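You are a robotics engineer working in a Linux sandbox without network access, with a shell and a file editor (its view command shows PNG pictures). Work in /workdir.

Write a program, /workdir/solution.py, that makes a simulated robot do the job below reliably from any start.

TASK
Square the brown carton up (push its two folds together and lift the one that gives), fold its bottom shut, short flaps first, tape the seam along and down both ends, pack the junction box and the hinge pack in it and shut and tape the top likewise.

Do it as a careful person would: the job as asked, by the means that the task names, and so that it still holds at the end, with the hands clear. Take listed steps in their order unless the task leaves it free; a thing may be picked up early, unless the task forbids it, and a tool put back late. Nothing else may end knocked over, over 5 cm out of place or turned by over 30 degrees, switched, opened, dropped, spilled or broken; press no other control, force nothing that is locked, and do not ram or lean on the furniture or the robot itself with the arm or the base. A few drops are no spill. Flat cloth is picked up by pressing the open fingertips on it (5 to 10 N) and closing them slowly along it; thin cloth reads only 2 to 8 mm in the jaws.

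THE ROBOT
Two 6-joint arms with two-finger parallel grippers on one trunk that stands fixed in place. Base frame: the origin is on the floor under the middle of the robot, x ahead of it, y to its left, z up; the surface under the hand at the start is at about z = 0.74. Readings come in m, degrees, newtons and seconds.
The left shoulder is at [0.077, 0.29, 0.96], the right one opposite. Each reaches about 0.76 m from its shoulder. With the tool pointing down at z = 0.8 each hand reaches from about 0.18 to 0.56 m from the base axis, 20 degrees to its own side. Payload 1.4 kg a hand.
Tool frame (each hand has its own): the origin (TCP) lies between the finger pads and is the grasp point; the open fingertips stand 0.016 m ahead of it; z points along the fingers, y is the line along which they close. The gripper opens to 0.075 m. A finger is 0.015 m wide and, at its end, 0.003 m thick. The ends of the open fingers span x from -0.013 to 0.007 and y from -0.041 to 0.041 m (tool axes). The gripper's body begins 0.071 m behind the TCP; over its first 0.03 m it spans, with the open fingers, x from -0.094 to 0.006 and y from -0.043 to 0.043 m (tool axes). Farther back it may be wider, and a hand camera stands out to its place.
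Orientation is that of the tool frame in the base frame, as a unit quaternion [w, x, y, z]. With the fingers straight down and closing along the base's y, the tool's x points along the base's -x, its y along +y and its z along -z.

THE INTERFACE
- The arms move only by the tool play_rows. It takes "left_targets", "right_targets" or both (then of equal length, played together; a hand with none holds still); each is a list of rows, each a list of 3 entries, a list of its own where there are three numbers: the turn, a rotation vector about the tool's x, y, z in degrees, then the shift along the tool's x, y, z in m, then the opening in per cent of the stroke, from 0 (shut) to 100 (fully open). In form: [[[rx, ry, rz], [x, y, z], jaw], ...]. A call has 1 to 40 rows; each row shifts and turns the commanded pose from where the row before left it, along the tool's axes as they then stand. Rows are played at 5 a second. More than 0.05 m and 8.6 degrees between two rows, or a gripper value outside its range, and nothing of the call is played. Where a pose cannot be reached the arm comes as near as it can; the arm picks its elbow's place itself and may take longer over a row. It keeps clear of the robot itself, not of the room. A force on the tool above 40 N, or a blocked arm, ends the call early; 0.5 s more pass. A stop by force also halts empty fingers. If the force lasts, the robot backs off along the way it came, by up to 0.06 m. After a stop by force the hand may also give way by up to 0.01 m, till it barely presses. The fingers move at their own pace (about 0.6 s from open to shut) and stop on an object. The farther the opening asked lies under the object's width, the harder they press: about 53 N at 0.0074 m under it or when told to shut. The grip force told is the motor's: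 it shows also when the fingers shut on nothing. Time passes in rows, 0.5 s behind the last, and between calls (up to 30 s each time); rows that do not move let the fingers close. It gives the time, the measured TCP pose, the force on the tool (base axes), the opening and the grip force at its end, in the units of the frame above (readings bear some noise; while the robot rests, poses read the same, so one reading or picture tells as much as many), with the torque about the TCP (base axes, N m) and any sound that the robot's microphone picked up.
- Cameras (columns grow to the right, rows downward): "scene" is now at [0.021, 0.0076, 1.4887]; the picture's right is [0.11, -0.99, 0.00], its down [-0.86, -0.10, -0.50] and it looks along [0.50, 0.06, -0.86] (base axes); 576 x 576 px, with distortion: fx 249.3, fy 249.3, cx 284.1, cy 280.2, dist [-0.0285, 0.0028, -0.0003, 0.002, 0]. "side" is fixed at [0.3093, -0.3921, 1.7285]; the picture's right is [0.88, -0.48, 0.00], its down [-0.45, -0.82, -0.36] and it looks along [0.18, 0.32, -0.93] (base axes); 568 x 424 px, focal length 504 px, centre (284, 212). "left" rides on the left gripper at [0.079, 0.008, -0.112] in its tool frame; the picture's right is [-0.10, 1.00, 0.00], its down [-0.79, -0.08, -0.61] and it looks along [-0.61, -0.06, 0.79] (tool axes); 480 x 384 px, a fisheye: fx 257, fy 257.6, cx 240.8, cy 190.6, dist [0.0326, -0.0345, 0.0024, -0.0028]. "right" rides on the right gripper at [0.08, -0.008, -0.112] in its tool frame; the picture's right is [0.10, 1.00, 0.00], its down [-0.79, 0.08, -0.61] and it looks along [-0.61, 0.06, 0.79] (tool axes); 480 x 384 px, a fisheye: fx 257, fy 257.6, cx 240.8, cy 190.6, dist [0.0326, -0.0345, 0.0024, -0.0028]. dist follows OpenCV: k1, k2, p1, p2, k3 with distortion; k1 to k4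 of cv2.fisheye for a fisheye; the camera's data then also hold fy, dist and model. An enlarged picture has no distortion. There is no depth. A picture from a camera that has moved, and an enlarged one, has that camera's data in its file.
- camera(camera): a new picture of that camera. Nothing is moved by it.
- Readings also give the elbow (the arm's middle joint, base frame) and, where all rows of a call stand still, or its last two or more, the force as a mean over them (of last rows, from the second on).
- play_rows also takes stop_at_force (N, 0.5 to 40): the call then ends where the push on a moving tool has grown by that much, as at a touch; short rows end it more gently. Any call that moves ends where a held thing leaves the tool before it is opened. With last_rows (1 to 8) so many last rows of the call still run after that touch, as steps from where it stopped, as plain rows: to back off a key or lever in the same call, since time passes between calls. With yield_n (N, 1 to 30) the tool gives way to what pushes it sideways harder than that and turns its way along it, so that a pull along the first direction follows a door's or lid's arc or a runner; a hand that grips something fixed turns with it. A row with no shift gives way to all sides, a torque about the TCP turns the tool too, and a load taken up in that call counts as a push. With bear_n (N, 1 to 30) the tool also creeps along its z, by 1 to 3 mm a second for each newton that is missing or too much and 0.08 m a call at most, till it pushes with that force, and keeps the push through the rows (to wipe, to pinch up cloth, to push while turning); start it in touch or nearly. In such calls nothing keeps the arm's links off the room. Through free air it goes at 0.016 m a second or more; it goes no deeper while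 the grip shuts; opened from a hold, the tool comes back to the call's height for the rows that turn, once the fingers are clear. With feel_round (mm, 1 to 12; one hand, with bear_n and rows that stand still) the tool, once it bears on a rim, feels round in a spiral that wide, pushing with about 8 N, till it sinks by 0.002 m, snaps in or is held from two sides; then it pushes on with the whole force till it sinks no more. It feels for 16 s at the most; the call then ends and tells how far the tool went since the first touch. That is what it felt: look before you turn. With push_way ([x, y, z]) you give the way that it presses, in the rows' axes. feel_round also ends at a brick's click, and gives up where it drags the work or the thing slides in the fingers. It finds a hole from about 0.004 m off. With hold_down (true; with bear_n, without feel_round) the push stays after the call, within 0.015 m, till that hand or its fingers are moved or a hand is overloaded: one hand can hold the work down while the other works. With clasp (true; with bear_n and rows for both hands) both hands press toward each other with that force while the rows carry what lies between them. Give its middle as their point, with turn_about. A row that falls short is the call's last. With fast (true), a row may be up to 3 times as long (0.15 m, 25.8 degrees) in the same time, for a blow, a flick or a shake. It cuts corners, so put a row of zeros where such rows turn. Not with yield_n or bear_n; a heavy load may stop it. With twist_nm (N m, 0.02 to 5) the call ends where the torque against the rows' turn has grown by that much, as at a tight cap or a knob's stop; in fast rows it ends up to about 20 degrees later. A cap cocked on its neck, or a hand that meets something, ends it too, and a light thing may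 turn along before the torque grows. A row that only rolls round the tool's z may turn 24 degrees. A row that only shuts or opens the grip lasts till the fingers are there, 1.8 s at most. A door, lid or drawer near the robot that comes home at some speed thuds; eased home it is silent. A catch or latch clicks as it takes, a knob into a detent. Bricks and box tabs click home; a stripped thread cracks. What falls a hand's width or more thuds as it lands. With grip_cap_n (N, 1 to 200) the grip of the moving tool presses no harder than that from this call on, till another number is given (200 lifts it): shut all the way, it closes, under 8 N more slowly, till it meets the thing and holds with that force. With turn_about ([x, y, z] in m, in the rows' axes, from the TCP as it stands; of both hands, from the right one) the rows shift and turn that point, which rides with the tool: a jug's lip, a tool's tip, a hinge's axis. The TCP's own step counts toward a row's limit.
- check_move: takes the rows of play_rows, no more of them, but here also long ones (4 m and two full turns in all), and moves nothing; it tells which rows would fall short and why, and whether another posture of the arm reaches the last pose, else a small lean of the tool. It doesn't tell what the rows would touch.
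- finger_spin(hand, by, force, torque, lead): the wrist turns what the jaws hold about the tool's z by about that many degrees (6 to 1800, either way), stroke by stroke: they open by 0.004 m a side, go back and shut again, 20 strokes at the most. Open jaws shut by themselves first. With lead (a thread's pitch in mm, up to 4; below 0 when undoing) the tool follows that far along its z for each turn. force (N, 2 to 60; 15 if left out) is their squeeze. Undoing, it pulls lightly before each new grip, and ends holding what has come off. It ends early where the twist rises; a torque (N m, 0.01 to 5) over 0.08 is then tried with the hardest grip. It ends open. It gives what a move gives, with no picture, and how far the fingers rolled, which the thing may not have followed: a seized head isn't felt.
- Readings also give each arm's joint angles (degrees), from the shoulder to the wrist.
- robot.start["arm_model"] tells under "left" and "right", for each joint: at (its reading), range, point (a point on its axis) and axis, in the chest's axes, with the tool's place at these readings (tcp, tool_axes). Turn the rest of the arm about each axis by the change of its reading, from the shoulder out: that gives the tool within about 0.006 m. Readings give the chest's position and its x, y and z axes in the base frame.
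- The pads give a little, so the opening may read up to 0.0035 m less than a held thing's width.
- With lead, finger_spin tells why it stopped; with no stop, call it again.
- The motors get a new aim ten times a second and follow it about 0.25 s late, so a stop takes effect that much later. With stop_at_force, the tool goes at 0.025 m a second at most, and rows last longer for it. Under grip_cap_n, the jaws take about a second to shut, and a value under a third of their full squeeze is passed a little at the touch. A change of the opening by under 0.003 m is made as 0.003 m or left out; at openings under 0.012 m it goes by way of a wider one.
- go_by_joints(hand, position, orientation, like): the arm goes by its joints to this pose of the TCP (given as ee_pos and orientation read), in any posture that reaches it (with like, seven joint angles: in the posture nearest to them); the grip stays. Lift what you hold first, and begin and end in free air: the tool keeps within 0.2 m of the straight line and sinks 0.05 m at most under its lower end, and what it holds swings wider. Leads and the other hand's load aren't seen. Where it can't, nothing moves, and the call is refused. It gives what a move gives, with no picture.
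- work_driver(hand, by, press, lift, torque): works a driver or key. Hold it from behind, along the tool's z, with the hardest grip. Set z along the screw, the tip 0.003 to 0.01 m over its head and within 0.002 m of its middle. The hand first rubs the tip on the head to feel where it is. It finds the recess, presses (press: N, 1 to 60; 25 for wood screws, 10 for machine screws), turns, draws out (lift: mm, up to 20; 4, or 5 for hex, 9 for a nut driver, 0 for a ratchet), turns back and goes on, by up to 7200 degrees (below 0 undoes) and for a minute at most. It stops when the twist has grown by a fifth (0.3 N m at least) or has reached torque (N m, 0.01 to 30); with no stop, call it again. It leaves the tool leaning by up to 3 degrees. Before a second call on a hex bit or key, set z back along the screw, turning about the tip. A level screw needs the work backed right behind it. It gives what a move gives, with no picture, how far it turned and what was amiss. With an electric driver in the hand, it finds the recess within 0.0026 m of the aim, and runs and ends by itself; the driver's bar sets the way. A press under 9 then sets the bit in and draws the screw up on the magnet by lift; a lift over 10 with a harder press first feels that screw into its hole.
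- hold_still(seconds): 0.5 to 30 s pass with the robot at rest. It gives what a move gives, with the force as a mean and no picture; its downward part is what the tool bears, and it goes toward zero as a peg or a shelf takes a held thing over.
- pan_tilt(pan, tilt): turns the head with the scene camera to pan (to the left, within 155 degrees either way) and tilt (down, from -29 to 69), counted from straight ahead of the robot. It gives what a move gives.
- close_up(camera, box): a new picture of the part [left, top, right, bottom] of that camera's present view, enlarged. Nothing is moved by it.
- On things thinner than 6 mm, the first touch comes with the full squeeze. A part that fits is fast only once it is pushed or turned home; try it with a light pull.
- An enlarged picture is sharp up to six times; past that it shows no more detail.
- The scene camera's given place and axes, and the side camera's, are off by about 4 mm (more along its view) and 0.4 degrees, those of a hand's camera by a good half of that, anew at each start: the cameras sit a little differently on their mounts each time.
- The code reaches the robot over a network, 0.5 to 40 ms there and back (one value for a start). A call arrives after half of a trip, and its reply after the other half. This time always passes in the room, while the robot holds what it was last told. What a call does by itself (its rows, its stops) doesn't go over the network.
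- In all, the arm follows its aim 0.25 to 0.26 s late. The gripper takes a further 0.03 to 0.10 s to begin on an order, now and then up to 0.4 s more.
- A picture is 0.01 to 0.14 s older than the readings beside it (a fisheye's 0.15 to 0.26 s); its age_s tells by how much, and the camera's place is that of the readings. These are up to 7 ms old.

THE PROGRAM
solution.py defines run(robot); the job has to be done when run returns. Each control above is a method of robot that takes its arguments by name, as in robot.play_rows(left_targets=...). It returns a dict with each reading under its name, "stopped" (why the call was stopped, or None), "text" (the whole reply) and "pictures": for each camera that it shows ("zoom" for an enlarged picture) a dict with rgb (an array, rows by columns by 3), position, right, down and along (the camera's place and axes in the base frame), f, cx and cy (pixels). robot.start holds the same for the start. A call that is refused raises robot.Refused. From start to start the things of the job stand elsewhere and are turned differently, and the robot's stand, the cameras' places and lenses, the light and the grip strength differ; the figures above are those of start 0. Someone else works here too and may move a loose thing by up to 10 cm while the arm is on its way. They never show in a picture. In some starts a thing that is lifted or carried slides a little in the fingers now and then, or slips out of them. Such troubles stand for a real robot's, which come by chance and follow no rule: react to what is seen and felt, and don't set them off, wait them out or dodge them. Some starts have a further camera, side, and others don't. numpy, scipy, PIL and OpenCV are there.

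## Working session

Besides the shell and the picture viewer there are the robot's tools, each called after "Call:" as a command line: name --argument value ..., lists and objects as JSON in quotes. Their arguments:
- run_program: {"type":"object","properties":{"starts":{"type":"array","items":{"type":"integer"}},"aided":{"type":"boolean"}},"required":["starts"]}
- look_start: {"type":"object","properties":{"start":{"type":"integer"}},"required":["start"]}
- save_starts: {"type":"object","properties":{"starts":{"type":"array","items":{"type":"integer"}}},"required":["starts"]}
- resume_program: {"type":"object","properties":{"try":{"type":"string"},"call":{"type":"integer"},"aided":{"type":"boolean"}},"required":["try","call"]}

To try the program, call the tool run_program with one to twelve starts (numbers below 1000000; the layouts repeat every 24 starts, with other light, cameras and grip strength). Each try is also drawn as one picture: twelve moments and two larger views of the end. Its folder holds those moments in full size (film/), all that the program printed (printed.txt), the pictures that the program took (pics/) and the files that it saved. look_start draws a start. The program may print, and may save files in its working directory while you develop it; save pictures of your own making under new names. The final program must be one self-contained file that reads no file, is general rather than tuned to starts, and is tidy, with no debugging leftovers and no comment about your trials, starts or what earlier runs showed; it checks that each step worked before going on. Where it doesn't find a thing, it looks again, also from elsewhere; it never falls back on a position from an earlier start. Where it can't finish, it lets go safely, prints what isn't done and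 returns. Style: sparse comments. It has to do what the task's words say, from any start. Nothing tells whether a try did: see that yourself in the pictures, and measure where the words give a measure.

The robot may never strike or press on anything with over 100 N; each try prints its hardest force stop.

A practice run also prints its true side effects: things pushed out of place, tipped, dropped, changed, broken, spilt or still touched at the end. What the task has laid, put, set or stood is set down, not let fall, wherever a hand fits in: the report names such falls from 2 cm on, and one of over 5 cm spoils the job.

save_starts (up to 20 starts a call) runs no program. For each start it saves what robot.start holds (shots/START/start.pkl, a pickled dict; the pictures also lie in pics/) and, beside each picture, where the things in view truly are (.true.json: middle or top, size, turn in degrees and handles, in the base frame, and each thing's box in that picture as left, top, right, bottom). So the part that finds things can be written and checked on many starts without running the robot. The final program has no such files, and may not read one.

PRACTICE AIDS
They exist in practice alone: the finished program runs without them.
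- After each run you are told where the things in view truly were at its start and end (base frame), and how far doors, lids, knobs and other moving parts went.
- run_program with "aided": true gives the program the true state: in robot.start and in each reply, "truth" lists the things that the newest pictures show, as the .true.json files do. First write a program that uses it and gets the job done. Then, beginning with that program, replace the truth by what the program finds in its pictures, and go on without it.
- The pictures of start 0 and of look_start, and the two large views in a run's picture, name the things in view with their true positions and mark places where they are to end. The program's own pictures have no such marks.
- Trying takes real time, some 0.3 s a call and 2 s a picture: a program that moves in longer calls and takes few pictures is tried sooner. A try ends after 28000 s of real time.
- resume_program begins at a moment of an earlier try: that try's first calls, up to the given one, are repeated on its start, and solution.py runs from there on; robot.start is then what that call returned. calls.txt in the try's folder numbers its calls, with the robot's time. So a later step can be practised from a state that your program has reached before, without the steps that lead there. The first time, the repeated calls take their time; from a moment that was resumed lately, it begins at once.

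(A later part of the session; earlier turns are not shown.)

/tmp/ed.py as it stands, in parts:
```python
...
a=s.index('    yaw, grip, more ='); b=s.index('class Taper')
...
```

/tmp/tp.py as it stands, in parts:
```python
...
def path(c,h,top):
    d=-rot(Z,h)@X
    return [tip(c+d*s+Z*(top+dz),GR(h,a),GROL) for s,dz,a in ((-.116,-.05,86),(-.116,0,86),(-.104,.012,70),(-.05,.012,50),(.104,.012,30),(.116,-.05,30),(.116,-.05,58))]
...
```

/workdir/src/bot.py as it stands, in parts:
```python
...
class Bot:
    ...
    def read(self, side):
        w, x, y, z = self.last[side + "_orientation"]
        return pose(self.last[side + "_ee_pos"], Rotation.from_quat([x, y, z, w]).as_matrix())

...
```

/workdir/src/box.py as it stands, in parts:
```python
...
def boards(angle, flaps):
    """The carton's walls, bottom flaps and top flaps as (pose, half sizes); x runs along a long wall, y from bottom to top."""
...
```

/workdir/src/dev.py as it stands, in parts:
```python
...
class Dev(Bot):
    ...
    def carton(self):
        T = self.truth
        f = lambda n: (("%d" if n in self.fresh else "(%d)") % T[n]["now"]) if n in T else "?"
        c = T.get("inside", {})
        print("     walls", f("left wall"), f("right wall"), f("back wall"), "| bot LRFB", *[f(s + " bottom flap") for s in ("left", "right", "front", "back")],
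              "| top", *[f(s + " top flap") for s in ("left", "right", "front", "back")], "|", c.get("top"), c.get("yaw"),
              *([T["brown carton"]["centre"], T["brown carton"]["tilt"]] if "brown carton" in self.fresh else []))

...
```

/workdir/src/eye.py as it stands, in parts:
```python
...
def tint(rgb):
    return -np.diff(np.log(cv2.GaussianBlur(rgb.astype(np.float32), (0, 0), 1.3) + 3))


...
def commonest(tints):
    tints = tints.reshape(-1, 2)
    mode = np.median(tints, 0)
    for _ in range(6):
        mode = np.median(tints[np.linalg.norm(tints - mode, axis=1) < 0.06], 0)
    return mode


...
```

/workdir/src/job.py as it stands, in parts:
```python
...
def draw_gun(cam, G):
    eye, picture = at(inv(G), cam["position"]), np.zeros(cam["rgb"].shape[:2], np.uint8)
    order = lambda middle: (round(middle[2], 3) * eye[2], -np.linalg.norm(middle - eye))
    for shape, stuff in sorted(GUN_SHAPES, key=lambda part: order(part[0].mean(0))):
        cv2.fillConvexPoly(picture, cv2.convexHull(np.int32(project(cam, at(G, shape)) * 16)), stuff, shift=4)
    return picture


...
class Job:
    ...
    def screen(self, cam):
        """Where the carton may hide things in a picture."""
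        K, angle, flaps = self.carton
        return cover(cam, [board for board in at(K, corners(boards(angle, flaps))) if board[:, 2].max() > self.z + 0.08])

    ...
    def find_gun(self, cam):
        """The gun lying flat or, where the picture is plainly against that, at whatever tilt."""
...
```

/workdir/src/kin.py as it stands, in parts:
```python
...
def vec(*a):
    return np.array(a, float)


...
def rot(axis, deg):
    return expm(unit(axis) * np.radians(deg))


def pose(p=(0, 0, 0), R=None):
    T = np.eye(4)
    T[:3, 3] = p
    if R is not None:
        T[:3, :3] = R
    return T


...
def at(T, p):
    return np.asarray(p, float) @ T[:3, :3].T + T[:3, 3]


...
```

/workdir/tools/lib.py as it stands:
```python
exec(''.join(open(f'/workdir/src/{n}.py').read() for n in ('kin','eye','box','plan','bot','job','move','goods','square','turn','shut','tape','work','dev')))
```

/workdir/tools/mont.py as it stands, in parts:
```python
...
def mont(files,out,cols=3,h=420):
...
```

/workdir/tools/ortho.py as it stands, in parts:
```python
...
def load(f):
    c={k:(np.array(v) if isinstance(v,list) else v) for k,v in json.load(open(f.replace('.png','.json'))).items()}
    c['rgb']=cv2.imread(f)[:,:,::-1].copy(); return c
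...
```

```bash
cd /workdir && cat src/tape.py src/work.py src/main.py
```

```text
FLEX, GUN_HOLD = 0.09, pose(R=rot(Y, -53)) @ pose((0.018, 0, 0.005))
GUN_HULL = np.array([p + corner * half for p, half in GUN_PARTS for corner in CUBE])
GUN_LAYS = (0, 0), (180, 0), (-20, 70), (20, -70)


def gun_way(G, H=GUN_HOLD):
    """The hand's poses as the gun, loosely held, is reared on its nose till it sits in the hand at H."""
    yaw, grip = heading(G[:3, 0]), at(G, inv(H)[:3, 3])
    nose = pose(G[:3, 3], rot(Z, yaw)) @ pose(NOSE)
    reared = lambda pitch: at(nose @ pose(R=rot(Y, pitch)) @ inv(nose), grip)
    if G[2, 2] < 0:
        return np.array([pose(reared(pitch), down(yaw + 180, 27, yaw)) for pitch in np.linspace(0, 26, 18)])
    first = max(range(0, 45, 5), key=lambda lean: min(ik("right", pose(grip + Z * h, down(yaw, lean)))[1] for h in (0, 0.08)) - lean / 4)
    lean = lambda pitch, top: np.interp(pitch, (0, 52), (first, 180 + heading(H[0, ::2]) - top))
    ways = np.array([[pose(reared(pitch), down(yaw, lean(pitch, top))) for pitch in np.linspace(0, top, 18)] for top in range(52, 76, 3)])
    return ways[ik("right", ways[:, 9:])[1].min(1).clip(max=3).argmax()]


class Taper(Closer):
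    """Works the tape gun."""

    H = None

    def take_gun(self):
        bot = self.bot
        self.travel(self.around(*self.carton), right=PARK["right"])
        G = self.gun()
        if clearance("right", gun_way(G), [self.wall()], 0.06, bot.cargo["right"]).min() < 0.01:
            raise Stopped("the gun lies too near the wall")
        self.travel(self.around(*self.carton), dict(right=80), right=shifted(gun_way(G)[0], Z * 0.05))
        cam = self.glance("right")
        butt = np.minimum(HANDLE, (-0.01, 1, 1))
        _, x = climb(lambda x: covered(cam, [at(G, butt + (*x, 0))], 2 * cam["red"] - 1) + 1e4 * -x[0], np.zeros(2), 0.008)
        self.astray = G[:3, :2] @ x; print("astray", (x * 1000).round())
        if cv2.mean(cam["red"], cover(cam, [at(G, butt) + self.astray]))[0] < 0.6 or np.linalg.norm(x) > 0.03:
            raise Stopped("the gun has been moved")
        way = gun_way(shifted(G, self.astray)); print("gun", ik("right", np.array(way))[1].min().round())
        self.grip_handle(way[0], 15)
        bot.load["right"] = 2.2, ORIGIN
        for part, cap in ((way[:3], 15), (way[3:11], 5.5), (way[11:], 13)):
            bot.play(right=part, grip_cap_n=cap)
        cam = self.glance("right")
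        if cv2.mean(cam["red"], cover(cam, [at(bot.hand("right") @ GUN_HOLD, CUBE * (0.012, 0.005, 0.01) + X * 0.035)]))[0] < 0.5:
            self.lower_gun(way)
            raise Stopped("the gun has not swung round")
        bot.grip("right", 0, grip_cap_n=200)
        self.H = self.burden(GUN_HOLD)
        bot.go("right", shifted(way[-1], Z * 0.025)); gst(bot, "lifted")

    def burden(self, H):
        self.bot.load["right"], self.bot.cargo["right"] = (3.3, at(H, GUN_MIDDLE)), at(H, GUN_HULL)
        return H

    def check_hold(self):
        """If the gun has slid in the fingers, finds how it is held now and stops."""
        hand = self.bot.hand("right")
        cam = self.zoom(at(hand @ self.H, X * 0.06), 0.45)
        match = gun_match(cam, kinds(cam["rgb"], self.wood))
        slid = lambda x: pose(R=rot(Y, x[0])) @ self.H @ pose((x[1], 0, x[2]))
        score = lambda x: match(hand @ slid(x))[0] - 1e7 * x[2] ** 2
        _, x = max((climb(score, vec(turn, 0, 0), vec(6, 0.009, 0.009)) for turn in (0, 15, 30)), key=lambda fit: fit[0]); print("slid", (x * (1, 1000, 1000)).round(), round(match(hand @ slid(x))[1], 2))
        if match(hand @ slid(x))[1] > 0.5 and (x[0] > 14 or x[1] > 0.016):
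            self.H = self.burden(slid(x.clip(0, (40, 0.035, 0))))
            raise Stopped("the gun has slid in the hand")

    def lay_gun(self):
        way = gun_way(shifted(self.gun_place, self.astray), self.H)
        self.carry_gun(shifted(way[-1], Z * 0.025))
        self.check_hold()
        self.bot.go("right", way[-1], speed=0.03, rest=1); gst(self.bot, "nose")
        self.lower_gun(way)
        self.G = self.gun_place

    def tape(self, K):
        """Draws tape from the seam's middle to its right end and down that end."""
        bot, U, V, fix, bias = self.bot, K[:3, 0], K[:3, 2], np.zeros(3), np.zeros(3)
        place = lambda u, h: tip(at(K, (u, HEIGHT + h, 0)) + fix - bias, R, ROLLER) @ inv(self.H)
        off_shoulder = lambda T: np.linalg.norm(at(T, hull(0)[0]) - BASE["right"], axis=1).min()
        for skew in range(-5, 11, 3):
            R = rot(Z, heading(-U) + skew) @ rot(Y, 35) @ rot(X, 90)
            if off_shoulder(place(0.13, -0.055)) > 0.09:
                break
        print("skew", skew)

        def lead(u, h, way=ORIGIN, force=0.0, veer=0.0, left=None):
            roller = at(self.H, ROLLER)
            T = pressing("right", shifted(place(u, h), V * veer), way * force, roller)
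            bot.play(left=left, right=bot.line("right", T, speed=0.06))
            error = at(bot.hand("right") + FLEX * (place(u, h) - T), roller) + bias - at(K, (u, HEIGHT + h, 0))
            seen = self.find_roller(K, u, R[:, 2]) if way[2] and u < 0.09 else None
            if seen is not None:
                news = (seen - at(K, (u, HEIGHT, 0)) - error) * (1, 1, 0) * (0.7 if veer else 1)
                bias[:], error = bias + news, error + news * bool(veer) / 2; print(f"<{news @ U * 1000:.0f},{news @ V * 1000:.0f}>", end="")
            elif way[2] and u < 0 and not veer:
                raise Stopped("the roller is not over the seam")
            fix[:] = np.clip(fix - 0.45 * (error - way * (error @ way)), -0.04, 0.04); gs(bot, error @ K[:3, :3] * 1000)
            return error[2]

        def beside(margin):
            T = place(0.165, self.z + 0.04 - K[2, 3] - HEIGHT)
            brink = at(inv(self.bench) @ T @ self.H, GUN_MIDDLE)[0]
            return shifted(T, -V * np.clip(max(margin - brink, 0.11 - off_shoulder(T)), 0, 0.12))

        self.carry_gun(beside(0.17)); gst(bot, "beside")
        self.check_hold()
        bot.go("right", place(0.14, 0.04), place(-0.015, 0.04), rest=1); gst(bot, "over")
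        lead(-0.01, 0.02)
        lead(-0.01, 0.012, -Z, 2)
        bot.go("right", place(-0.015, 0.018))
        lead(-0.015, 0.012, -Z, 3, -0.005)
        bias[2] = -np.median([lead(u, 0.012, -Z, 7, -0.01) for u in np.linspace(-0.015, 0.094, 9)])
        lead(0.095, 0.012, -Z)
        lead(0.126, 0.012, left=bot.line("left", pressing("left", self.lid_hold(shifted(K, -Z * bias[2]), 0, u=-0.025), -Z * 19)))
        rips = bot.rips
        for _ in range(3):
            lead(0.126, -0.024)
            lead(0.12, -0.024)
            steps = [(-0.024, force) for force in (0, 1.5, 3, 4.5)] + [(-depth, 5) for depth in (0.018, 0.012, 0.01, 0.02, 0.03, 0.04, 0.048, 0.055)]
            if all(h + lead(0.116, h, -U, force) < -0.001 for h, force in steps) and bot.rips > rips + 1:
                break
            bot.go("right", place(0.13, -0.02), place(0.126, 0.012))
        lead(0.116, -0.056, -U)
        bot.go("right", place(0.135, -0.05), beside(0.05)); print("tab", bot.rips - rips)
        return bot.rips > rips + 1

    def recover(self):
        for _ in range(3):
            if self.H is not None and self.bot.opening("right") > 0.012:
                with suppress(Stopped):
                    self.bot.go("right", shifted(self.bot.hand("right"), Z * 0.06))
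                    self.lay_gun()
        self.H = None
        super().recover()

    def tape_half(self):
        done = False
        for _ in tries(5, "the tape does not take"):
            self.shut()
            with self.guarded():
                self.take_gun()
                done |= self.pressed() and self.tape(self.carton[0])
                self.lay_gun()
                self.lift_off()
            self.see()
            if self.G is not self.gun_place:
                self.restore_gun()
                self.see()
            if self.taped(0.005, 0.09) > 0.85 and done:
                return

    def seal(self):
        self.tape_half()
        self.turn(self.spot, 180, 1.5)
        self.tape_half()
        self.restore_gun()

    def lower_gun(self, way):
        bot = self.bot
        self.H, bot.load["right"], bot.cargo["right"] = None, (1.0, ORIGIN), np.zeros((0, 3))
        bot.grip("right", 0, grip_cap_n=20)
        bot.play(right=way[::-1], rest=1); gst(bot, "laid")
        bot.load["right"] = 0.0, TIP
        bot.grip("right", 70, grip_cap_n=200)
        back = way[0] @ pose(-Z * 0.05 * abs(way[0][2, 1]))
        bot.go("right", back, shifted(back, Z * 0.08))

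    def find_roller(self, K, u, axle):
        """Where the roller stands on the lid, by its black round end; None if that does not show."""
        cam = self.zoom(at(K, (u, HEIGHT, 0.01)), 0.2); gd(self, cam, K, u)
        across, along = np.mgrid[-55:56, -45:46]
        lid = at(K, np.dstack([along, 0 * along, across + 12]) / 1000 + (u, HEIGHT, 0))
        radius, quarter = np.hypot(across, along), (along <= 0) & (across >= 0)
        outside, inside = (quarter & (abs(radius - r) < 1.6) for r in (14.5, 10.5))
        match = cv2.filter2D(np.log(sample(cam, lid)[0][..., 0] + 10.0), -1, outside / outside.sum() - inside / inside.sum(), borderType=cv2.BORDER_REPLICATE)
        ray = lid.reshape(-1, 3)[match.argmax()] - cam["position"]; self.match = match.max()
        return cam["position"] + ray * (1 + 0.012 / ray[2]) + axle * 0.0215 if match.max() > 0.45 else None

    def grip_handle(self, T, force, width=0.022):
        self.bot.go("right", T, speed=0.05)
        self.bot.grip("right", 0, grip_cap_n=force); st("handle", "right")
        if not -0.007 < self.bot.opening("right") - width < 0.01:
            raise Stopped("the handle is not in the hand")

    def shift_gun(self, G, back):
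        """Carries the gun toward its place or, if it can only be laid on its back, to where it can be turned over."""
        bot, solids = self.bot, [*self.around(*self.carton, but="gun"), (TRUNK[0], TRUNK[1] + (0.02, 0.05, 0.05))]
        _, grip, place = max((self.gun_berth(G, *rolls, solids) for rolls in GUN_LAYS), key=lambda one: one[0])
        grip = shifted(grip, -X * back)
        start, end, on_edge = G @ grip, place @ grip, abs(grip[2, 1]); print("shift", _.round(2), grip[:3, 2].round(2), place[:3, 3], heading(place[:3, 0]).round())
        self.travel(self.around(*self.carton), dict(right=80 + 19 * on_edge), right=start @ pose(-Z * 0.055))
        cam = self.glance("right")
        aside = max(np.arange(-0.02, 0.021, 0.002), key=lambda d: covered(cam, [at(G, HANDLE) + d * start[:3, 1]], cam["red"]) - 5e3 * abs(d)); print("aside", round(aside * 1000))
        start = start @ pose(Y * aside)
        self.grip_handle(start, 200, 0.022 + 0.012 * on_edge)
        self.burden(inv(grip))
        bot.go("right", shifted(start, Z * 0.025), speed=0.05); gst(bot, "up")
        self.carry_gun(shifted(end, Z * 0.025)); gst(bot, "there")
        self.lower_gun([end, shifted(end, Z * 0.012)])

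    def restore_gun(self):
        """Brings a gun that has slipped back to its place, right side up."""
        missed = 0
        for _ in tries(12, "the tape gun cannot be put back"):
            self.travel(self.around(*self.carton), right=PARK["right"])
            G = self.gun(); print("restore", G[:3, 3], Rotation.from_matrix(G[:3, :3]).as_euler("ZYX", True).round())
            if abs(at(G - self.gun_place, GUN_SKIN)).max() < 0.04:
                return
            back, missed = 0.012 * (missed % 3), missed + 1
            with self.guarded():
                if G[2, 2] < -0.97 and ease("right", gun_way(G), self.around(*self.carton, but="gun")[1:], 0.06).min() > 0.2:
                    self.take_gun()
                    self.lay_gun()
                else:
                    self.shift_gun(G, back)
                missed = 0

    def carry_gun(self, T):
        """Moves the gun low over the bench."""
        bot, path = self.bot, self.route("right", T, self.around(*self.carton, but="gun")[1:], 0)
        bot.play(right=[shifted(P, Z * max(0, self.z + 0.016 - at(P, bot.cargo["right"])[:, 2].min())) for P in path], rest=1)

    def gun_berth(self, G, roll, twist, solids):
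        """The best grip on the handle and place for laying the gun down at this roll, the hand rolled by twist, and their score."""
        posture, spots, turns = resting([0, 0, 0, 0, roll], 0), grid(self.z)[120:440:24, 40:560:32].reshape(-1, 3), range(0, 360, 20)
        places = np.array([pose(p, rot(Z, turn)) for p in spots for turn in turns]) @ posture
        if roll < 90:
            places[0] = pose((*self.gun_place[:2, 3], self.z), self.gun_place[:3, :3]) @ posture
            worth = 1 - abs(twist) / 400 - np.linalg.norm(places - places[0], axis=(1, 2)) / (1 + abs(twist) / 20)
        else:
            worth = np.min([ease("right", places @ inv(posture) @ T, solids[1:], 0.06) for T in gun_way(posture)[::17]], 0).clip(max=0.7)
        points = carried(places, GUN_HULL)
        x, y, _ = np.moveaxis(at(inv(self.bench), points), -1, 0)
        worth += 20 * np.min([x - 0.02, y + 1.1, distance(points, solids[1:]) - 0.03, 0 * x], (0, 2)) - np.linalg.norm(places - G, axis=(1, 2)) / 10
        holds = [pose(X * along, rot(X, twist - roll)) @ pose(Z * (0.003 if twist else -0.003)) for along in (0.025, 0)]
        grips = np.array([hold @ pose(R=down(flip, lean)) for hold in holds for flip in (0, 180) for lean in range(-30, 61, 10)])
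        head = [(pose(p), vec(*half)) for p, half in GUN_PARTS[1:]]
        serve = lambda P: np.min([room(grips, head, 0.06), *(ease("right", shifted(P, Z * h) @ grips, solids, 0.06) for h in (0, 0.05))], 0)
        best = (np.argsort(-worth.reshape(len(spots), -1), 0)[:12 if twist else 4] * len(turns) + np.arange(len(turns))).ravel()
        score = 3 * np.minimum([serve(places[n]) for n in best], serve(G).clip(max=0.5)) + worth[best, None] + grips[:, 0, 3]
        n, grip = np.unravel_index(score.argmax(), score.shape); print("berth", roll, score.max().round(2), serve(G)[grip].round(2), serve(places[best[n]])[grip].round(2), best[n], grip)
        return score.max(), grips[grip], places[best[n]]


class Work(Taper):
    """The steps of the job."""

    def choose_spot(self, gap):
        """Where the carton is to stand: in good reach of both hands, with room to turn it and to lay it down to the right."""
        spots = grid(self.z)[200:440:4, 480:880:8].reshape(-1, 3)
        lacks = (0.11 - at(inv(self.bench), spots)[:, 0], gap - distance(spots, [self.leaflet]), 0.115 - distance(spots - Y * 0.14, self.fixtures()[1:]))
        inward = np.clip(0.12 - at(inv(self.bench), (0.42, -0.27, 0))[0], 0, 0.025)  # keeps the gun over the bench, too
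        strain = np.linalg.norm((spots[:, :2] - (0.475 + inward, -0.04)) / (0.03, 0.06), axis=1)
        return spots[np.argmin(strain + (np.maximum(lacks, 0) ** 2).sum(0) / 0.012 ** 2)]

    def prepare(self):
        self.survey()
        self.spot, self.site = self.choose_spot(0.19), self.choose_spot(0.155); print("spot", self.spot, self.site)

    def shut_bottom(self):
        self.stand(self.site + X * 0.01, (-106, -98))
        self.seal()

    def turn_over(self):
        self.lay_down()
        self.stand(self.site, (-55, -45, -35))

    def fill(self):
        self.pack("hinge pack", -1)
        self.pack("junction box", 1)
        self.drag = 2.0

    def steps(self):
        return [("find the things", self.prepare), ("square the carton", self.square), ("shut and tape the bottom", self.shut_bottom),
                ("turn the carton over", self.turn_over), ("pack the goods", self.fill), ("shut and tape the top", self.seal)]


def run(robot):
    work = Work(Bot(robot))
    steps = work.steps()
    try:
        while steps:
            steps[0][1]()
            steps.pop(0)
    except Exception as why:
        print(f"Stopped because {why}. Not done: {', '.join(name for name, _ in steps)}.")
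        if work.carton is None:
            return
        with suppress(Halt, robot.Refused):
            work.recover()
    with suppress(Halt, robot.Refused):
        work.stand_back()
```

```bash
cd /workdir && cat src/move.py src/bot.py
```

```text
REST = {s: pose((0.36, k * 0.27 - 0.05, 1.03), down(-k * 15, 35)) for s, k in SIGN.items()}
TRUNK, BENCH = (pose(Z * 0.7), vec(0.155, 0.33, 0.22)), 1.21


def tries(count, trouble):
    """Counts the tries at a step and halts the job when they are used up."""
    yield from range(count)
    raise Halt(trouble)


class Mover(Job):
    """Moves the hands clear of what is known to stand on the bench."""

    knocks = 0

    def fixtures(self):
        return [self.leaflet] + [(self.G @ pose(p), vec(*half)) for p, half in GUN_PARTS]

    def wall(self):
        return self.bench @ pose(-Y * (BENCH + 0.1)), vec(1, 0.1, 1)

    def upright(self):
        return self.carton[0][2, 1] > 0.7

    def block(self, margin=0.0):
        """The room that the open carton takes while it stands."""
        return [(self.carton[0], vec(LONG, 0.24, SHORT) / 2 + margin)] if self.upright() else []

    def around(self, *carton, but=None):
        solids = [(pose((0.5, 0, self.z - 0.1)), vec(1, 1, 0.1)), TRUNK, self.wall()]
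        solids += self.fixtures()[:1 if but == "gun" else None] + [solid for name, solid in self.things.items() if name != but]
        if carton:
            K, angle, flaps = carton
            solids += [(K @ P, half) for n, (P, half) in enumerate(boards(angle, flaps)) if n - 4 != but]
        return solids

    def route(self, side, B, solids, jaw):
        """Of a few ways to B, the one least likely to touch anything or to run a joint into its limit."""
        bot = self.bot
        A, openings = bot.cmd[side], (bot.opening(side), max(jaw * 0.00075, bot.opening(side) * bool(len(bot.cargo[side]))))
        best = np.inf, None
        clear = lambda T, up, back: shifted(T @ pose(-Z * back), Z * up)
        lifts = (0, 0.05), (0.06, 0), (0.06, 0.05), (0.13, 0), (0.1, 0.09)
        ways = [[]] + [[clear(T, *lift) for T in ends] for lift in lifts for ends in ((A,), (B,), (A, B))]
        ways += [[*way[:1], REST[side], *way[1:]] for way in ways[::3]]
        for way in ways:
            path = [A]
            for T in way + [B]:
                path += bot.swing(side, T, path[-1])
            risk = 0.03 * len(path)
            if risk < best[0]:
                fine = np.linspace(path[:-1], path[1:], 3, endpoint=False).reshape(-1, 4, 4)
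                gap = np.min([clearance(side, fine, solids, opening, bot.cargo[side]) for opening in openings], 0)
                risk += np.exp(-gap / 0.008).sum() + 0.1 * np.maximum(4 - ik(side, np.array(path))[1], 0).sum()
                best = min(best, (risk, path[1:], gap.min()), key=lambda found: found[0])
        if best[0] > 4 or best[2] < 0: print("!! route", side, round(best[0], 1), round(best[2] * 1000))
        return best[1]

    def travel(self, solids, jaws=None, **goals):
        self.bot.play(**{s: self.route(s, T, solids, (jaws or {}).get(s, self.bot.jaw[s])) for s, T in goals.items()}, jaws=jaws, rest=1)

    def stand_back(self):
        for _ in range(2):
            with self.guarded():
                return self.travel(self.around(*self.carton), **PARK)

    def rest(self):
        self.travel(self.around(*self.carton), **REST)

    def aim(self, side, point, away, tilt=0):
        """Brings a hand's camera as nearly over a point as is easy, to see it so many degrees above the picture's middle."""
        solids, out = self.around(*self.carton), heading(point - BASE[side])
        views = np.array([pose(point, down(spin, slant, out)) @ pose(-Z * away, rot(X, -tilt))
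                          for slant in range(0, 40, 6) for spin in range(0, 360, 20)]) @ inv(self.eyes[side][0])
        self.travel(solids, {side: 100}, **{**PARK, side: views[ease(side, views, solids, 0.075).clip(max=0.3).argmax()]})

    def peer(self, point):
        """An enlarged picture past the fingers of the nearer hand, tinted like those of the head."""
        bot, side = self.bot, "left" if point[1] > -0.1 else "right"
        self.aim(side, point, 0.48, 25)
        cam = self.robot.close_up(camera=side, box=[110, 0, 370, 260])["pictures"]["zoom"]
        red, green = self.wood - self.eyes[side][1]
        picture = dict({k: cam[k] for k in ("f", "cx", "cy")}, rgb=np.uint8(np.minimum(cam["rgb"] * np.exp([red, 0, -green]), 255)))
        cam = self.masked(placed(picture, bot.hand(side) @ inv(bot.read(side)) @ view(cam)), limbs(side, bot.hand(side), bot.opening(side))[:3])
        self.stand_back()
        return cam

    def recover(self):
        """Lets go of the card and draws both hands back."""
        bot = self.bot
        for s in SIDES:
            with suppress(Stopped):
                bot.load[s], bot.cargo[s] = (0.0, TIP), np.zeros((0, 3))
                bot.go(s, bot.hand(s))
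                if not bot.jaw[s] and bot.opening(s) > 0.001:
                    bot.grip(s, min(100, bot.opening(s) / 0.00075 + 25))
                bot.go(s, shifted(bot.hand(s) @ pose(-Z * 0.025), Z * 0.035), speed=0.06)
        with suppress(Stopped):
            self.rest()

    @contextmanager
    def guarded(self):
        try:
            yield
        except Stopped as why:
            print("!! recover", str(why)[:30])
            self.knocks += bool(re.search("blocked|limit", str(why)))
            if self.knocks > 3:
                raise Halt("the arm keeps meeting something") from why
            self.recover()


SIDES = ("left", "right")


def friction(q):
    weight = 0.92 * np.sin(q[1]) + 0.58 * np.cos(q[1] + q[2] - FORE_BEND) + 0.15 * np.cos(q[1:4].sum())
    return np.radians([0.28, 0.21 + abs(weight), 0.85, 1.0, 0.8, 0.8])


class Halt(Exception):
    """The job cannot go on."""


class Stopped(Halt):
    """A move was cut short."""


def nearest(side, T):
    """T, or where a joint's limit forbids it, the fingertips in their place and the hand turned as little as may be."""
    q, margin = ik(side, T)
    if margin > 0.5:
        return T
    miss = lambda P: np.r_[at(P - T, TIP), 0.03 * logm(P[:3, :3] @ T[:3, :3].T)]
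    bounds = LOW + SLIP[side] + 0.01, HIGH + SLIP[side] - 0.01
    fit = least_squares(lambda q: miss(fk(side, q)), np.clip(q, *bounds), bounds=bounds); margin < -5 and print(f"!{side[0]}{margin:.0f}", end=" ")
    if np.linalg.norm(fit.fun) > 0.015:
        raise Stopped("out of reach")
    return fk(side, fit.x)


class Bot:
    def __init__(self, robot):
        self.robot = robot
        self.last = robot.start
        self.errors = {s: np.zeros(18) for s in SIDES}
        self.cmd = {s: self.hand(s) for s in SIDES}
        self.sent = {s: self.read(s) for s in SIDES}
        self.drag = {s: np.zeros(6) for s in SIDES}
        self.jaw = {s: 100.0 for s in SIDES}
        self.load = {s: (0.0, TIP) for s in SIDES}
        self.cargo = {s: np.zeros((0, 3)) for s in SIDES}
        self.rips, self.adrift = 0, set()

    def read(self, side):
        w, x, y, z = self.last[side + "_orientation"]
        return pose(self.last[side + "_ee_pos"], Rotation.from_quat([x, y, z, w]).as_matrix())

    def hand(self, side):
        return truer(side, ik(side, self.read(side))[0], self.errors[side])

    def opening(self, side):
        return self.last[side + "_opening"]

    def force(self, side):
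        return vec(*self.last.get(side + "_mean force", self.last[side + "_force"]))

    def line(self, side, *goals, speed=0.12, spin=35, start=None):
        path, A = [], self.cmd[side] if start is None else start
        for B in goals:
            n = int(np.ceil(max(np.linalg.norm(B[:3, 3] - A[:3, 3]) / (0.2 * speed),
                                np.degrees(np.linalg.norm(logm(A[:3, :3].T @ B[:3, :3]))) / (0.2 * spin), 1)))
            path += [blend(A, B, (i + 1) / n) for i in range(n)]
            A = B
        return path

    def swing(self, side, B, start=None):
        A = self.cmd[side] if start is None else start
        ends = ik(side, A)[0], ik(side, B)[0]
        path = np.array([fk(side, q) for q in np.linspace(*ends, 9)])
        steps = np.diff(path, axis=0)
        n = int(8 * max(np.linalg.norm(steps[:, :3, 3], axis=1).max() / 0.04, np.linalg.norm(steps[:, :3, :3], axis=(1, 2)).max() / 0.18))
        return [fk(side, q) for q in np.linspace(*ends, n + 2)[1:-1]] + [B]

    def play(self, left=None, right=None, jaws=None, rest=0, **options):
        """Follows the paths, leading each joint by its friction."""
        paths = {s: [nearest(s, T) for T in p] for s, p in zip(SIDES, (left, right)) if p is not None}
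        for s, value in (jaws or {}).items():
            self.jaw[s] = float(value)
            paths.setdefault(s, [self.cmd[s]])
        state = {s: (self.cmd[s], self.sent[s], self.drag[s]) for s in paths}
        rows = []
        for i in range(max(map(len, paths.values())) + rest):
            new, parts = {}, 1
            for s, (aim, sent, drag) in state.items():
                T = paths[s][min(i, len(paths[s]) - 1)]
                q = joints(s, T, self.errors[s])
                drag = np.clip(drag + (q - joints(s, aim, self.errors[s])) / 0.003, -1, 1)
                sag = levers(s, q, self.load[s][1])[:, 2] * self.load[s][0] / STIFF
                new[s] = T, fk(s, np.clip(q + sag + friction(q) * drag, LOW + 0.01, HIGH - 0.01)), drag
                D = inv(sent) @ new[s][1]
                parts = max(parts, int(np.linalg.norm(D[:3, 3]) / 0.049) + 1, int(np.linalg.norm(logm(D[:3, :3])) / 0.148) + 1)
            rows += [{s: (blend(state[s][0], new[s][0], k / parts), blend(state[s][1], new[s][1], k / parts), new[s][2]) for s in paths}
                     for k in range(1, parts + 1)]
            state = new
        for first in range(0, len(rows), 40):
            chunk, args = rows[first:first + 40], {}
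            for s in paths:
                sent = [self.sent[s]] + [row[s][1] for row in chunk]
                steps = [inv(P) @ Q for P, Q in zip(sent, sent[1:])]
                args[s + "_targets"] = [[np.degrees(logm(D[:3, :3])).tolist(), D[:3, 3].tolist(), self.jaw[s]] for D in steps]
            self.last = self.robot.play_rows(**args, **options)
            short = {s: v for s in paths for k, v in self.last.items() if s in k and "out of reach" in k}
            self.rips += len(re.findall(r"\brip", self.last["text"]))
            for s in paths:
                self.cmd[s], self.sent[s], self.drag[s] = chunk[-1][s]
            self.after()
            why = self.last["stopped"]; (why or short) and print("!! stopped", str(why or short)[:120])
            if short and (first + 40 < len(rows) or max(map(float, re.findall(r"short by ([\d.]+) m", str(short))), default=1) > 0.015):
                why = why or "out of reach"
            self.adrift |= set(SIDES if why else short)
            for s in sorted(self.adrift):
                self.reaim(s)
            if why:
                raise Stopped(why)

    def reaim(self, side):
        """A stop leaves the arm's aim unknown; this makes it the measured pose."""
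        self.cmd[side], self.sent[side], self.drag[side] = self.hand(side), self.read(side), np.zeros(6)
        position, orientation, like = (list(map(float, self.last[side + key])) for key in ("_ee_pos", "_orientation", "_joint angles"))
        with suppress(self.robot.Refused):
            self.last = self.robot.go_by_joints(hand=side, position=position, orientation=orientation, like=like); self.after()
            self.adrift.remove(side)

    def after(self):
        pass

    def go(self, side, *goals, jaw=None, speed=0.12, spin=35, **options):
        self.play(**{side: self.line(side, *goals, speed=speed, spin=spin)}, jaws=None if jaw is None else {side: jaw}, **options)

    def grip(self, side, jaw, **options):
        self.play(jaws={side: jaw}, rest=2, **options)

    def settle(self, rounds=2, **goals):
        for _ in range(rounds):
            self.play(**{s: self.line(s, shifted(self.cmd[s], at(T, TIP) - at(self.hand(s), TIP))) for s, T in goals.items()}, rest=1)
```

```bash
cd /workdir && cat > /tmp/t2.py <<'EOF'
exec(open('/workdir/tools/lib.py').read())
sys=__import__('sys'); sys.path.insert(0,'/workdir/tools'); from mont import mont
from PIL import Image
class F(Work):
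    def __init__(s): pass
j=F(); j.z=0.7473; j.things={}
K=pose((0.57,-0.064,0.864),rot(Z,65)@rot(X,-90))
j.carton=K,90,vec(90,90,90,90,0,0,0,0)
c=np.mean([at(K,P[:3,3]) for P,h in boards(90,j.carton[2])[:4]],0); K[:2,3]+=vec(0.483,-0.029)-c[:2]
ims=[]
for n in (543,544,546,558):
    cam={k:np.array(v) if isinstance(v,list) else v for k,v in json.load(open(f'runs/173_start262/pics/{n}_zoom.json')).items()}
    cam['rgb']=np.array(Image.open(f'runs/173_start262/pics/{n}_zoom.png').convert('RGB'))
    if n in(543,): j.wood=commonest(tint(cam['rgb']))
    t=time.time(); s,G=j.find_gun(cam); print(n,round(s,2),G[:3,3],Rotation.from_matrix(G[:3,:3]).as_euler('ZYX',True).round(),round(time.time()-t,1))
    im=cam['rgb'].copy(); d=draw_gun(cam,G); im[cv2.Canny(d*60,10,20)>0]=(0,255,0); im[cv2.Canny(j.screen(cam)*200,10,20)>0]=(0,0,255); ims.append(Image.fromarray(im))
mont(ims,'v/a.png',4,420)
EOF
python3 /tmp/t1.py; python3 /tmp/t2.py
```

```text
334 0.0 [ 0.6809 -0.3185  0.7763] [-18.   0.   0.] 0.2
336 0.66 [ 0.5998 -0.1352  0.7819] [-124.  -21.  -90.] 3.8
337 0.76 [ 0.6003 -0.1361  0.7825] [-125.  -21.  -89.] 4.7
339 0.75 [ 0.6015 -0.1372  0.781 ] [-126.  -22.  -89.] 4.8
341 0.0 [0.7078 0.031  0.7763] [59.  0.  0.] 0.3
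543 0.87 [ 0.4176 -0.1585  0.9151] [-88.  49. -88.] 3.5
544 0.91 [ 0.4185 -0.1584  0.9145] [-89.  48. -90.] 3.8
546 0.91 [ 0.4183 -0.1583  0.9144] [-89.  48. -90.] 3.9
558 0.87 [ 0.4073 -0.127   0.8982] [-85.  36. -90.] 4.2
```

View /workdir/v/a.png

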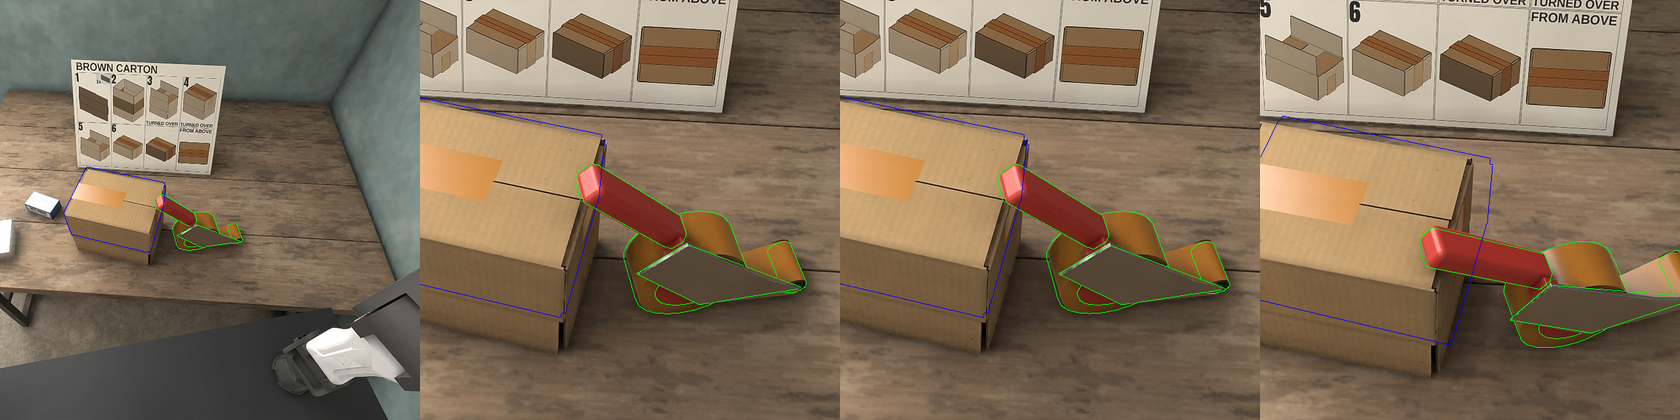

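```bash
cd /workdir && cat tools/mk.py; sed -n 1,140p src/dev.py; sed -n 325,345p runs/171_start262/calls.txt | cut -c1-150; ls exp | tail -8
```

```text
#!/usr/bin/env python3
"""mk.py exp.py [run_dir call]...: builds solution.py for an experiment"""
import sys,pickle,glob
src=''.join(open(f'/workdir/src/{n}.py').read() for n in ('kin','eye','box','plan','bot','job','move','goods','square','turn','shut','tape','work','dev'))
E=[]
for p,n in zip(sys.argv[2::2],sys.argv[3::2]):
    log=pickle.load(open(sorted(glob.glob(f'/workdir/runs/{p}*'))[0]+'/log.pkl','rb'))
    e=[l for l in log if l['n']<=int(n)][-1]
    nxt=[l for l in log if l['n']>int(n)]
    E.append(dict(e,n=int(n),r=list(e['r']['left_ee_pos'])+list(e['r']['right_ee_pos'])))
if E: src+='\nRESUMES=pickle.loads(%r)\n'%pickle.dumps(E)
open('/workdir/solution.py','w').write(src+open(sys.argv[1]).read()+'\nrun=quiet(run)\n')


import copy, pickle, time, os, json
np.set_printoptions(precision=4, suppress=True, linewidth=200)


class Counter:
    def __init__(self, robot, n):
        self._r, self.n, self.start, self.Refused = robot, n, robot.start, robot.Refused

    def __getattr__(self, name):
        f = getattr(self._r, name)
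        def call(**k):
            self.n += 1
            if self.n > globals().get("CAP", 1300): raise RuntimeError("cap")
            return f(**k)
        return call


class Dev(Bot):
    job = None

    def __init__(self, robot):
        st = globals().get("RESUME")
        Bot.__init__(self, Counter(robot, st["n"] if st else 0))
        self.log, self.truth, self.cams = [], {}, {}
        if st:
            self.cmd = {s: np.array(v) for s, v in st["cmd"].items()}
            self.sent = {s: np.array(v) for s, v in st["sent"].items()}
            self.drag = {s: np.array(v) for s, v in st["drag"].items()}
            self.jaw = st["jaw"]
            self.truth = st["truth"]
            self.errors, self.load = {s: np.r_[v, np.zeros(12)][:18] for s, v in st["offset"].items()}, st["load"]
        self.note(robot.start); SLIP.update({s: a[:6] for s, a in self.errors.items()})

    def note(self, r):
        self.fresh = set()
        for t in r.get("truth", []) or []:
            n = t["name"].replace("brown carton ", "")
            self.truth[n] = t
            self.fresh.add(n)

    def after(self):
        self.note(self.last)
        self.log.append(dict(n=self.robot.n, offset=dict(self.errors), load=dict(self.load), job=copy.deepcopy({k: v for k, v in vars(self.job).items() if k not in ("bot", "robot", "top", "latest")}) if self.job else None, cmd={s: T.tolist() for s, T in self.cmd.items()}, sent={s: T.tolist() for s, T in self.sent.items()}, drag={s: T.tolist() for s, T in self.drag.items()}, jaw=dict(self.jaw), truth=dict(self.truth), fresh=list(self.fresh),
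                             r={k: v for k, v in self.last.items() if k not in ("pictures", "truth")}))
        pickle.dump(self.log, open("log.pkl", "wb"))
        extra = [l for l in self.last["text"].split("\n") if not re.match(r"(left|right)[_ ](ee_pos|orientation|force|mean force|torque|opening|finger_force|joint|elbow)|chest|head|clock|stopped in|stops so far", l)]
        if extra:
            print(*[e.replace("heard: ", "*") for e in extra], end=" ")

    def show(self, tag, *sides):
        print(f"[{self.robot.n}] {tag}", end="")
        for s in sides:
            M, C = self.hand(s), self.cmd[s]
            print(f" {s[0].upper()}: p", M[:3, 3].round(3), "dp", ((M[:3, 3] - C[:3, 3]) * 1000).round(0).astype(int),
                  "F", self.force(s).round(0).astype(int), "op", round(self.opening(s) * 1000, 1), end="")
        print()

    def carton(self):
        T = self.truth
        f = lambda n: (("%d" if n in self.fresh else "(%d)") % T[n]["now"]) if n in T else "?"
        c = T.get("inside", {})
        print("     walls", f("left wall"), f("right wall"), f("back wall"), "| bot LRFB", *[f(s + " bottom flap") for s in ("left", "right", "front", "back")],
              "| top", *[f(s + " top flap") for s in ("left", "right", "front", "back")], "|", c.get("top"), c.get("yaw"),
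              *([T["brown carton"]["centre"], T["brown carton"]["tilt"]] if "brown carton" in self.fresh else []))

    def zoom(self, cam, P, size):
        if cam not in self.cams or cam in SIDES:
            self.cams[cam] = {k: v for k, v in self.robot.camera(camera=cam)["pictures"][cam].items()}
        c = self.cams[cam]
        u = project(c, P)
        h = size / 2 * c["f"] / ((np.asarray(P) - c["position"]) @ c["along"])
        H, W = c["rgb"].shape[:2]
        box = [max(0, u[0] - h), max(0, u[1] - h), min(W, u[0] + h), min(H, u[1] + h)]
        try:
            r = self.robot.close_up(camera=cam, box=[int(round(v)) for v in box])
        except self.robot.Refused as e:
            print("zoom refused", e); return
        self.note(r)
        r["pictures"]["zoom"]["rgb"]
        return r["pictures"]["zoom"]

    def head(self, P):
        d = np.asarray(P) - vec(0, 0, 1.5)
        self.last = self.robot.pan_tilt(pan=float(np.degrees(np.arctan2(d[1], d[0]))), tilt=float(min(68, np.degrees(np.arctan2(-d[2], np.hypot(*d[:2]))))))
        self.cams.pop("scene", None)
        self.after()


def quiet(fn):
    """Sends the prints to out.txt."""
    def run(robot):
        import contextlib, traceback
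        with open("out.txt", "w") as f, contextlib.redirect_stdout(f):
            try:
                fn(robot)
            except Exception:
                traceback.print_exc(file=f)
    return run


def flat(b):
    c=b.truth["inside"]; z=b.truth["junction box"]["foot_top_z"][0]
    return pose([c["top"][0],c["top"][1],z],rot(Z,c["yaw"]))@pose([0,0.0397,0]), c["yaw"]


def gunframe(b):
    g = b.truth["red tape gun"]
    return pose(g["handles"][0], rot(Z, g["yaw"]))


def guntruth(b):
    g = b.truth["red tape gun"]; h = vec(*g["handles"][0]); d = vec(*g["centre"]) - h
    R0 = b.read("right")[:3, :3] @ (b.job.H[:3, :3] if b.job.H is not None else np.array([[0, 0, -1], [0, 1, 0], [1, 0, 0.0]]))
    def err(w):
        R = expm(w) @ R0
        return np.r_[(R @ vec(0.0933, 0.0173, 0) - d) * 10, R[2, 2] - np.cos(np.radians(g["tilt"])), w * 0.02]
    return pose(h, expm(least_squares(err, np.zeros(3)).x) @ R0)


WALLS = ("front", "right", "back", "left")


def cartontruth(b):
    T = b.truth
    th = [T[n]["now"] if n != "back wall" else 180 - T[n]["now"] for n in ("left wall", "right wall", "back wall") if n in b.fresh] or [getattr(b, "th", 2 if "left wall" not in T else T["left wall"]["now"])]
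    b.th = th = th[0]
    names = ["brown carton"] + [w + " wall" for w in WALLS[1:]] + [w + e for e in (" bottom flap", " top flap") for w in WALLS]
    flaps = vec(*[T[n]["now"] if n in T else 0 for n in names[4:]])
    A, B = [], []
    for n, (P, half) in zip(names, boards(th, flaps)):
        if n in b.fresh:
            A.append(P[:3, 3]); B.append(T[n]["centre"])
            if "pivot" in T[n] and "flap" in n:
                A.append(at(P, Y * FLAP / 2 * (1 if "bottom" in n else -1))); B.append(T[n]["pivot"])
    if "inside" in b.fresh:
        A.append(vec(-arc(SHORT / 2, th)[0], -0.0397, 0)); B.append(T["inside"]["top"])
    c = T.get("brown carton") or T["inside"]
    K = T.get("K")
e80.py
e81.py
e82.py
e9.py
g.py
old_carry.py
work_v1.py
work_v2.py
```

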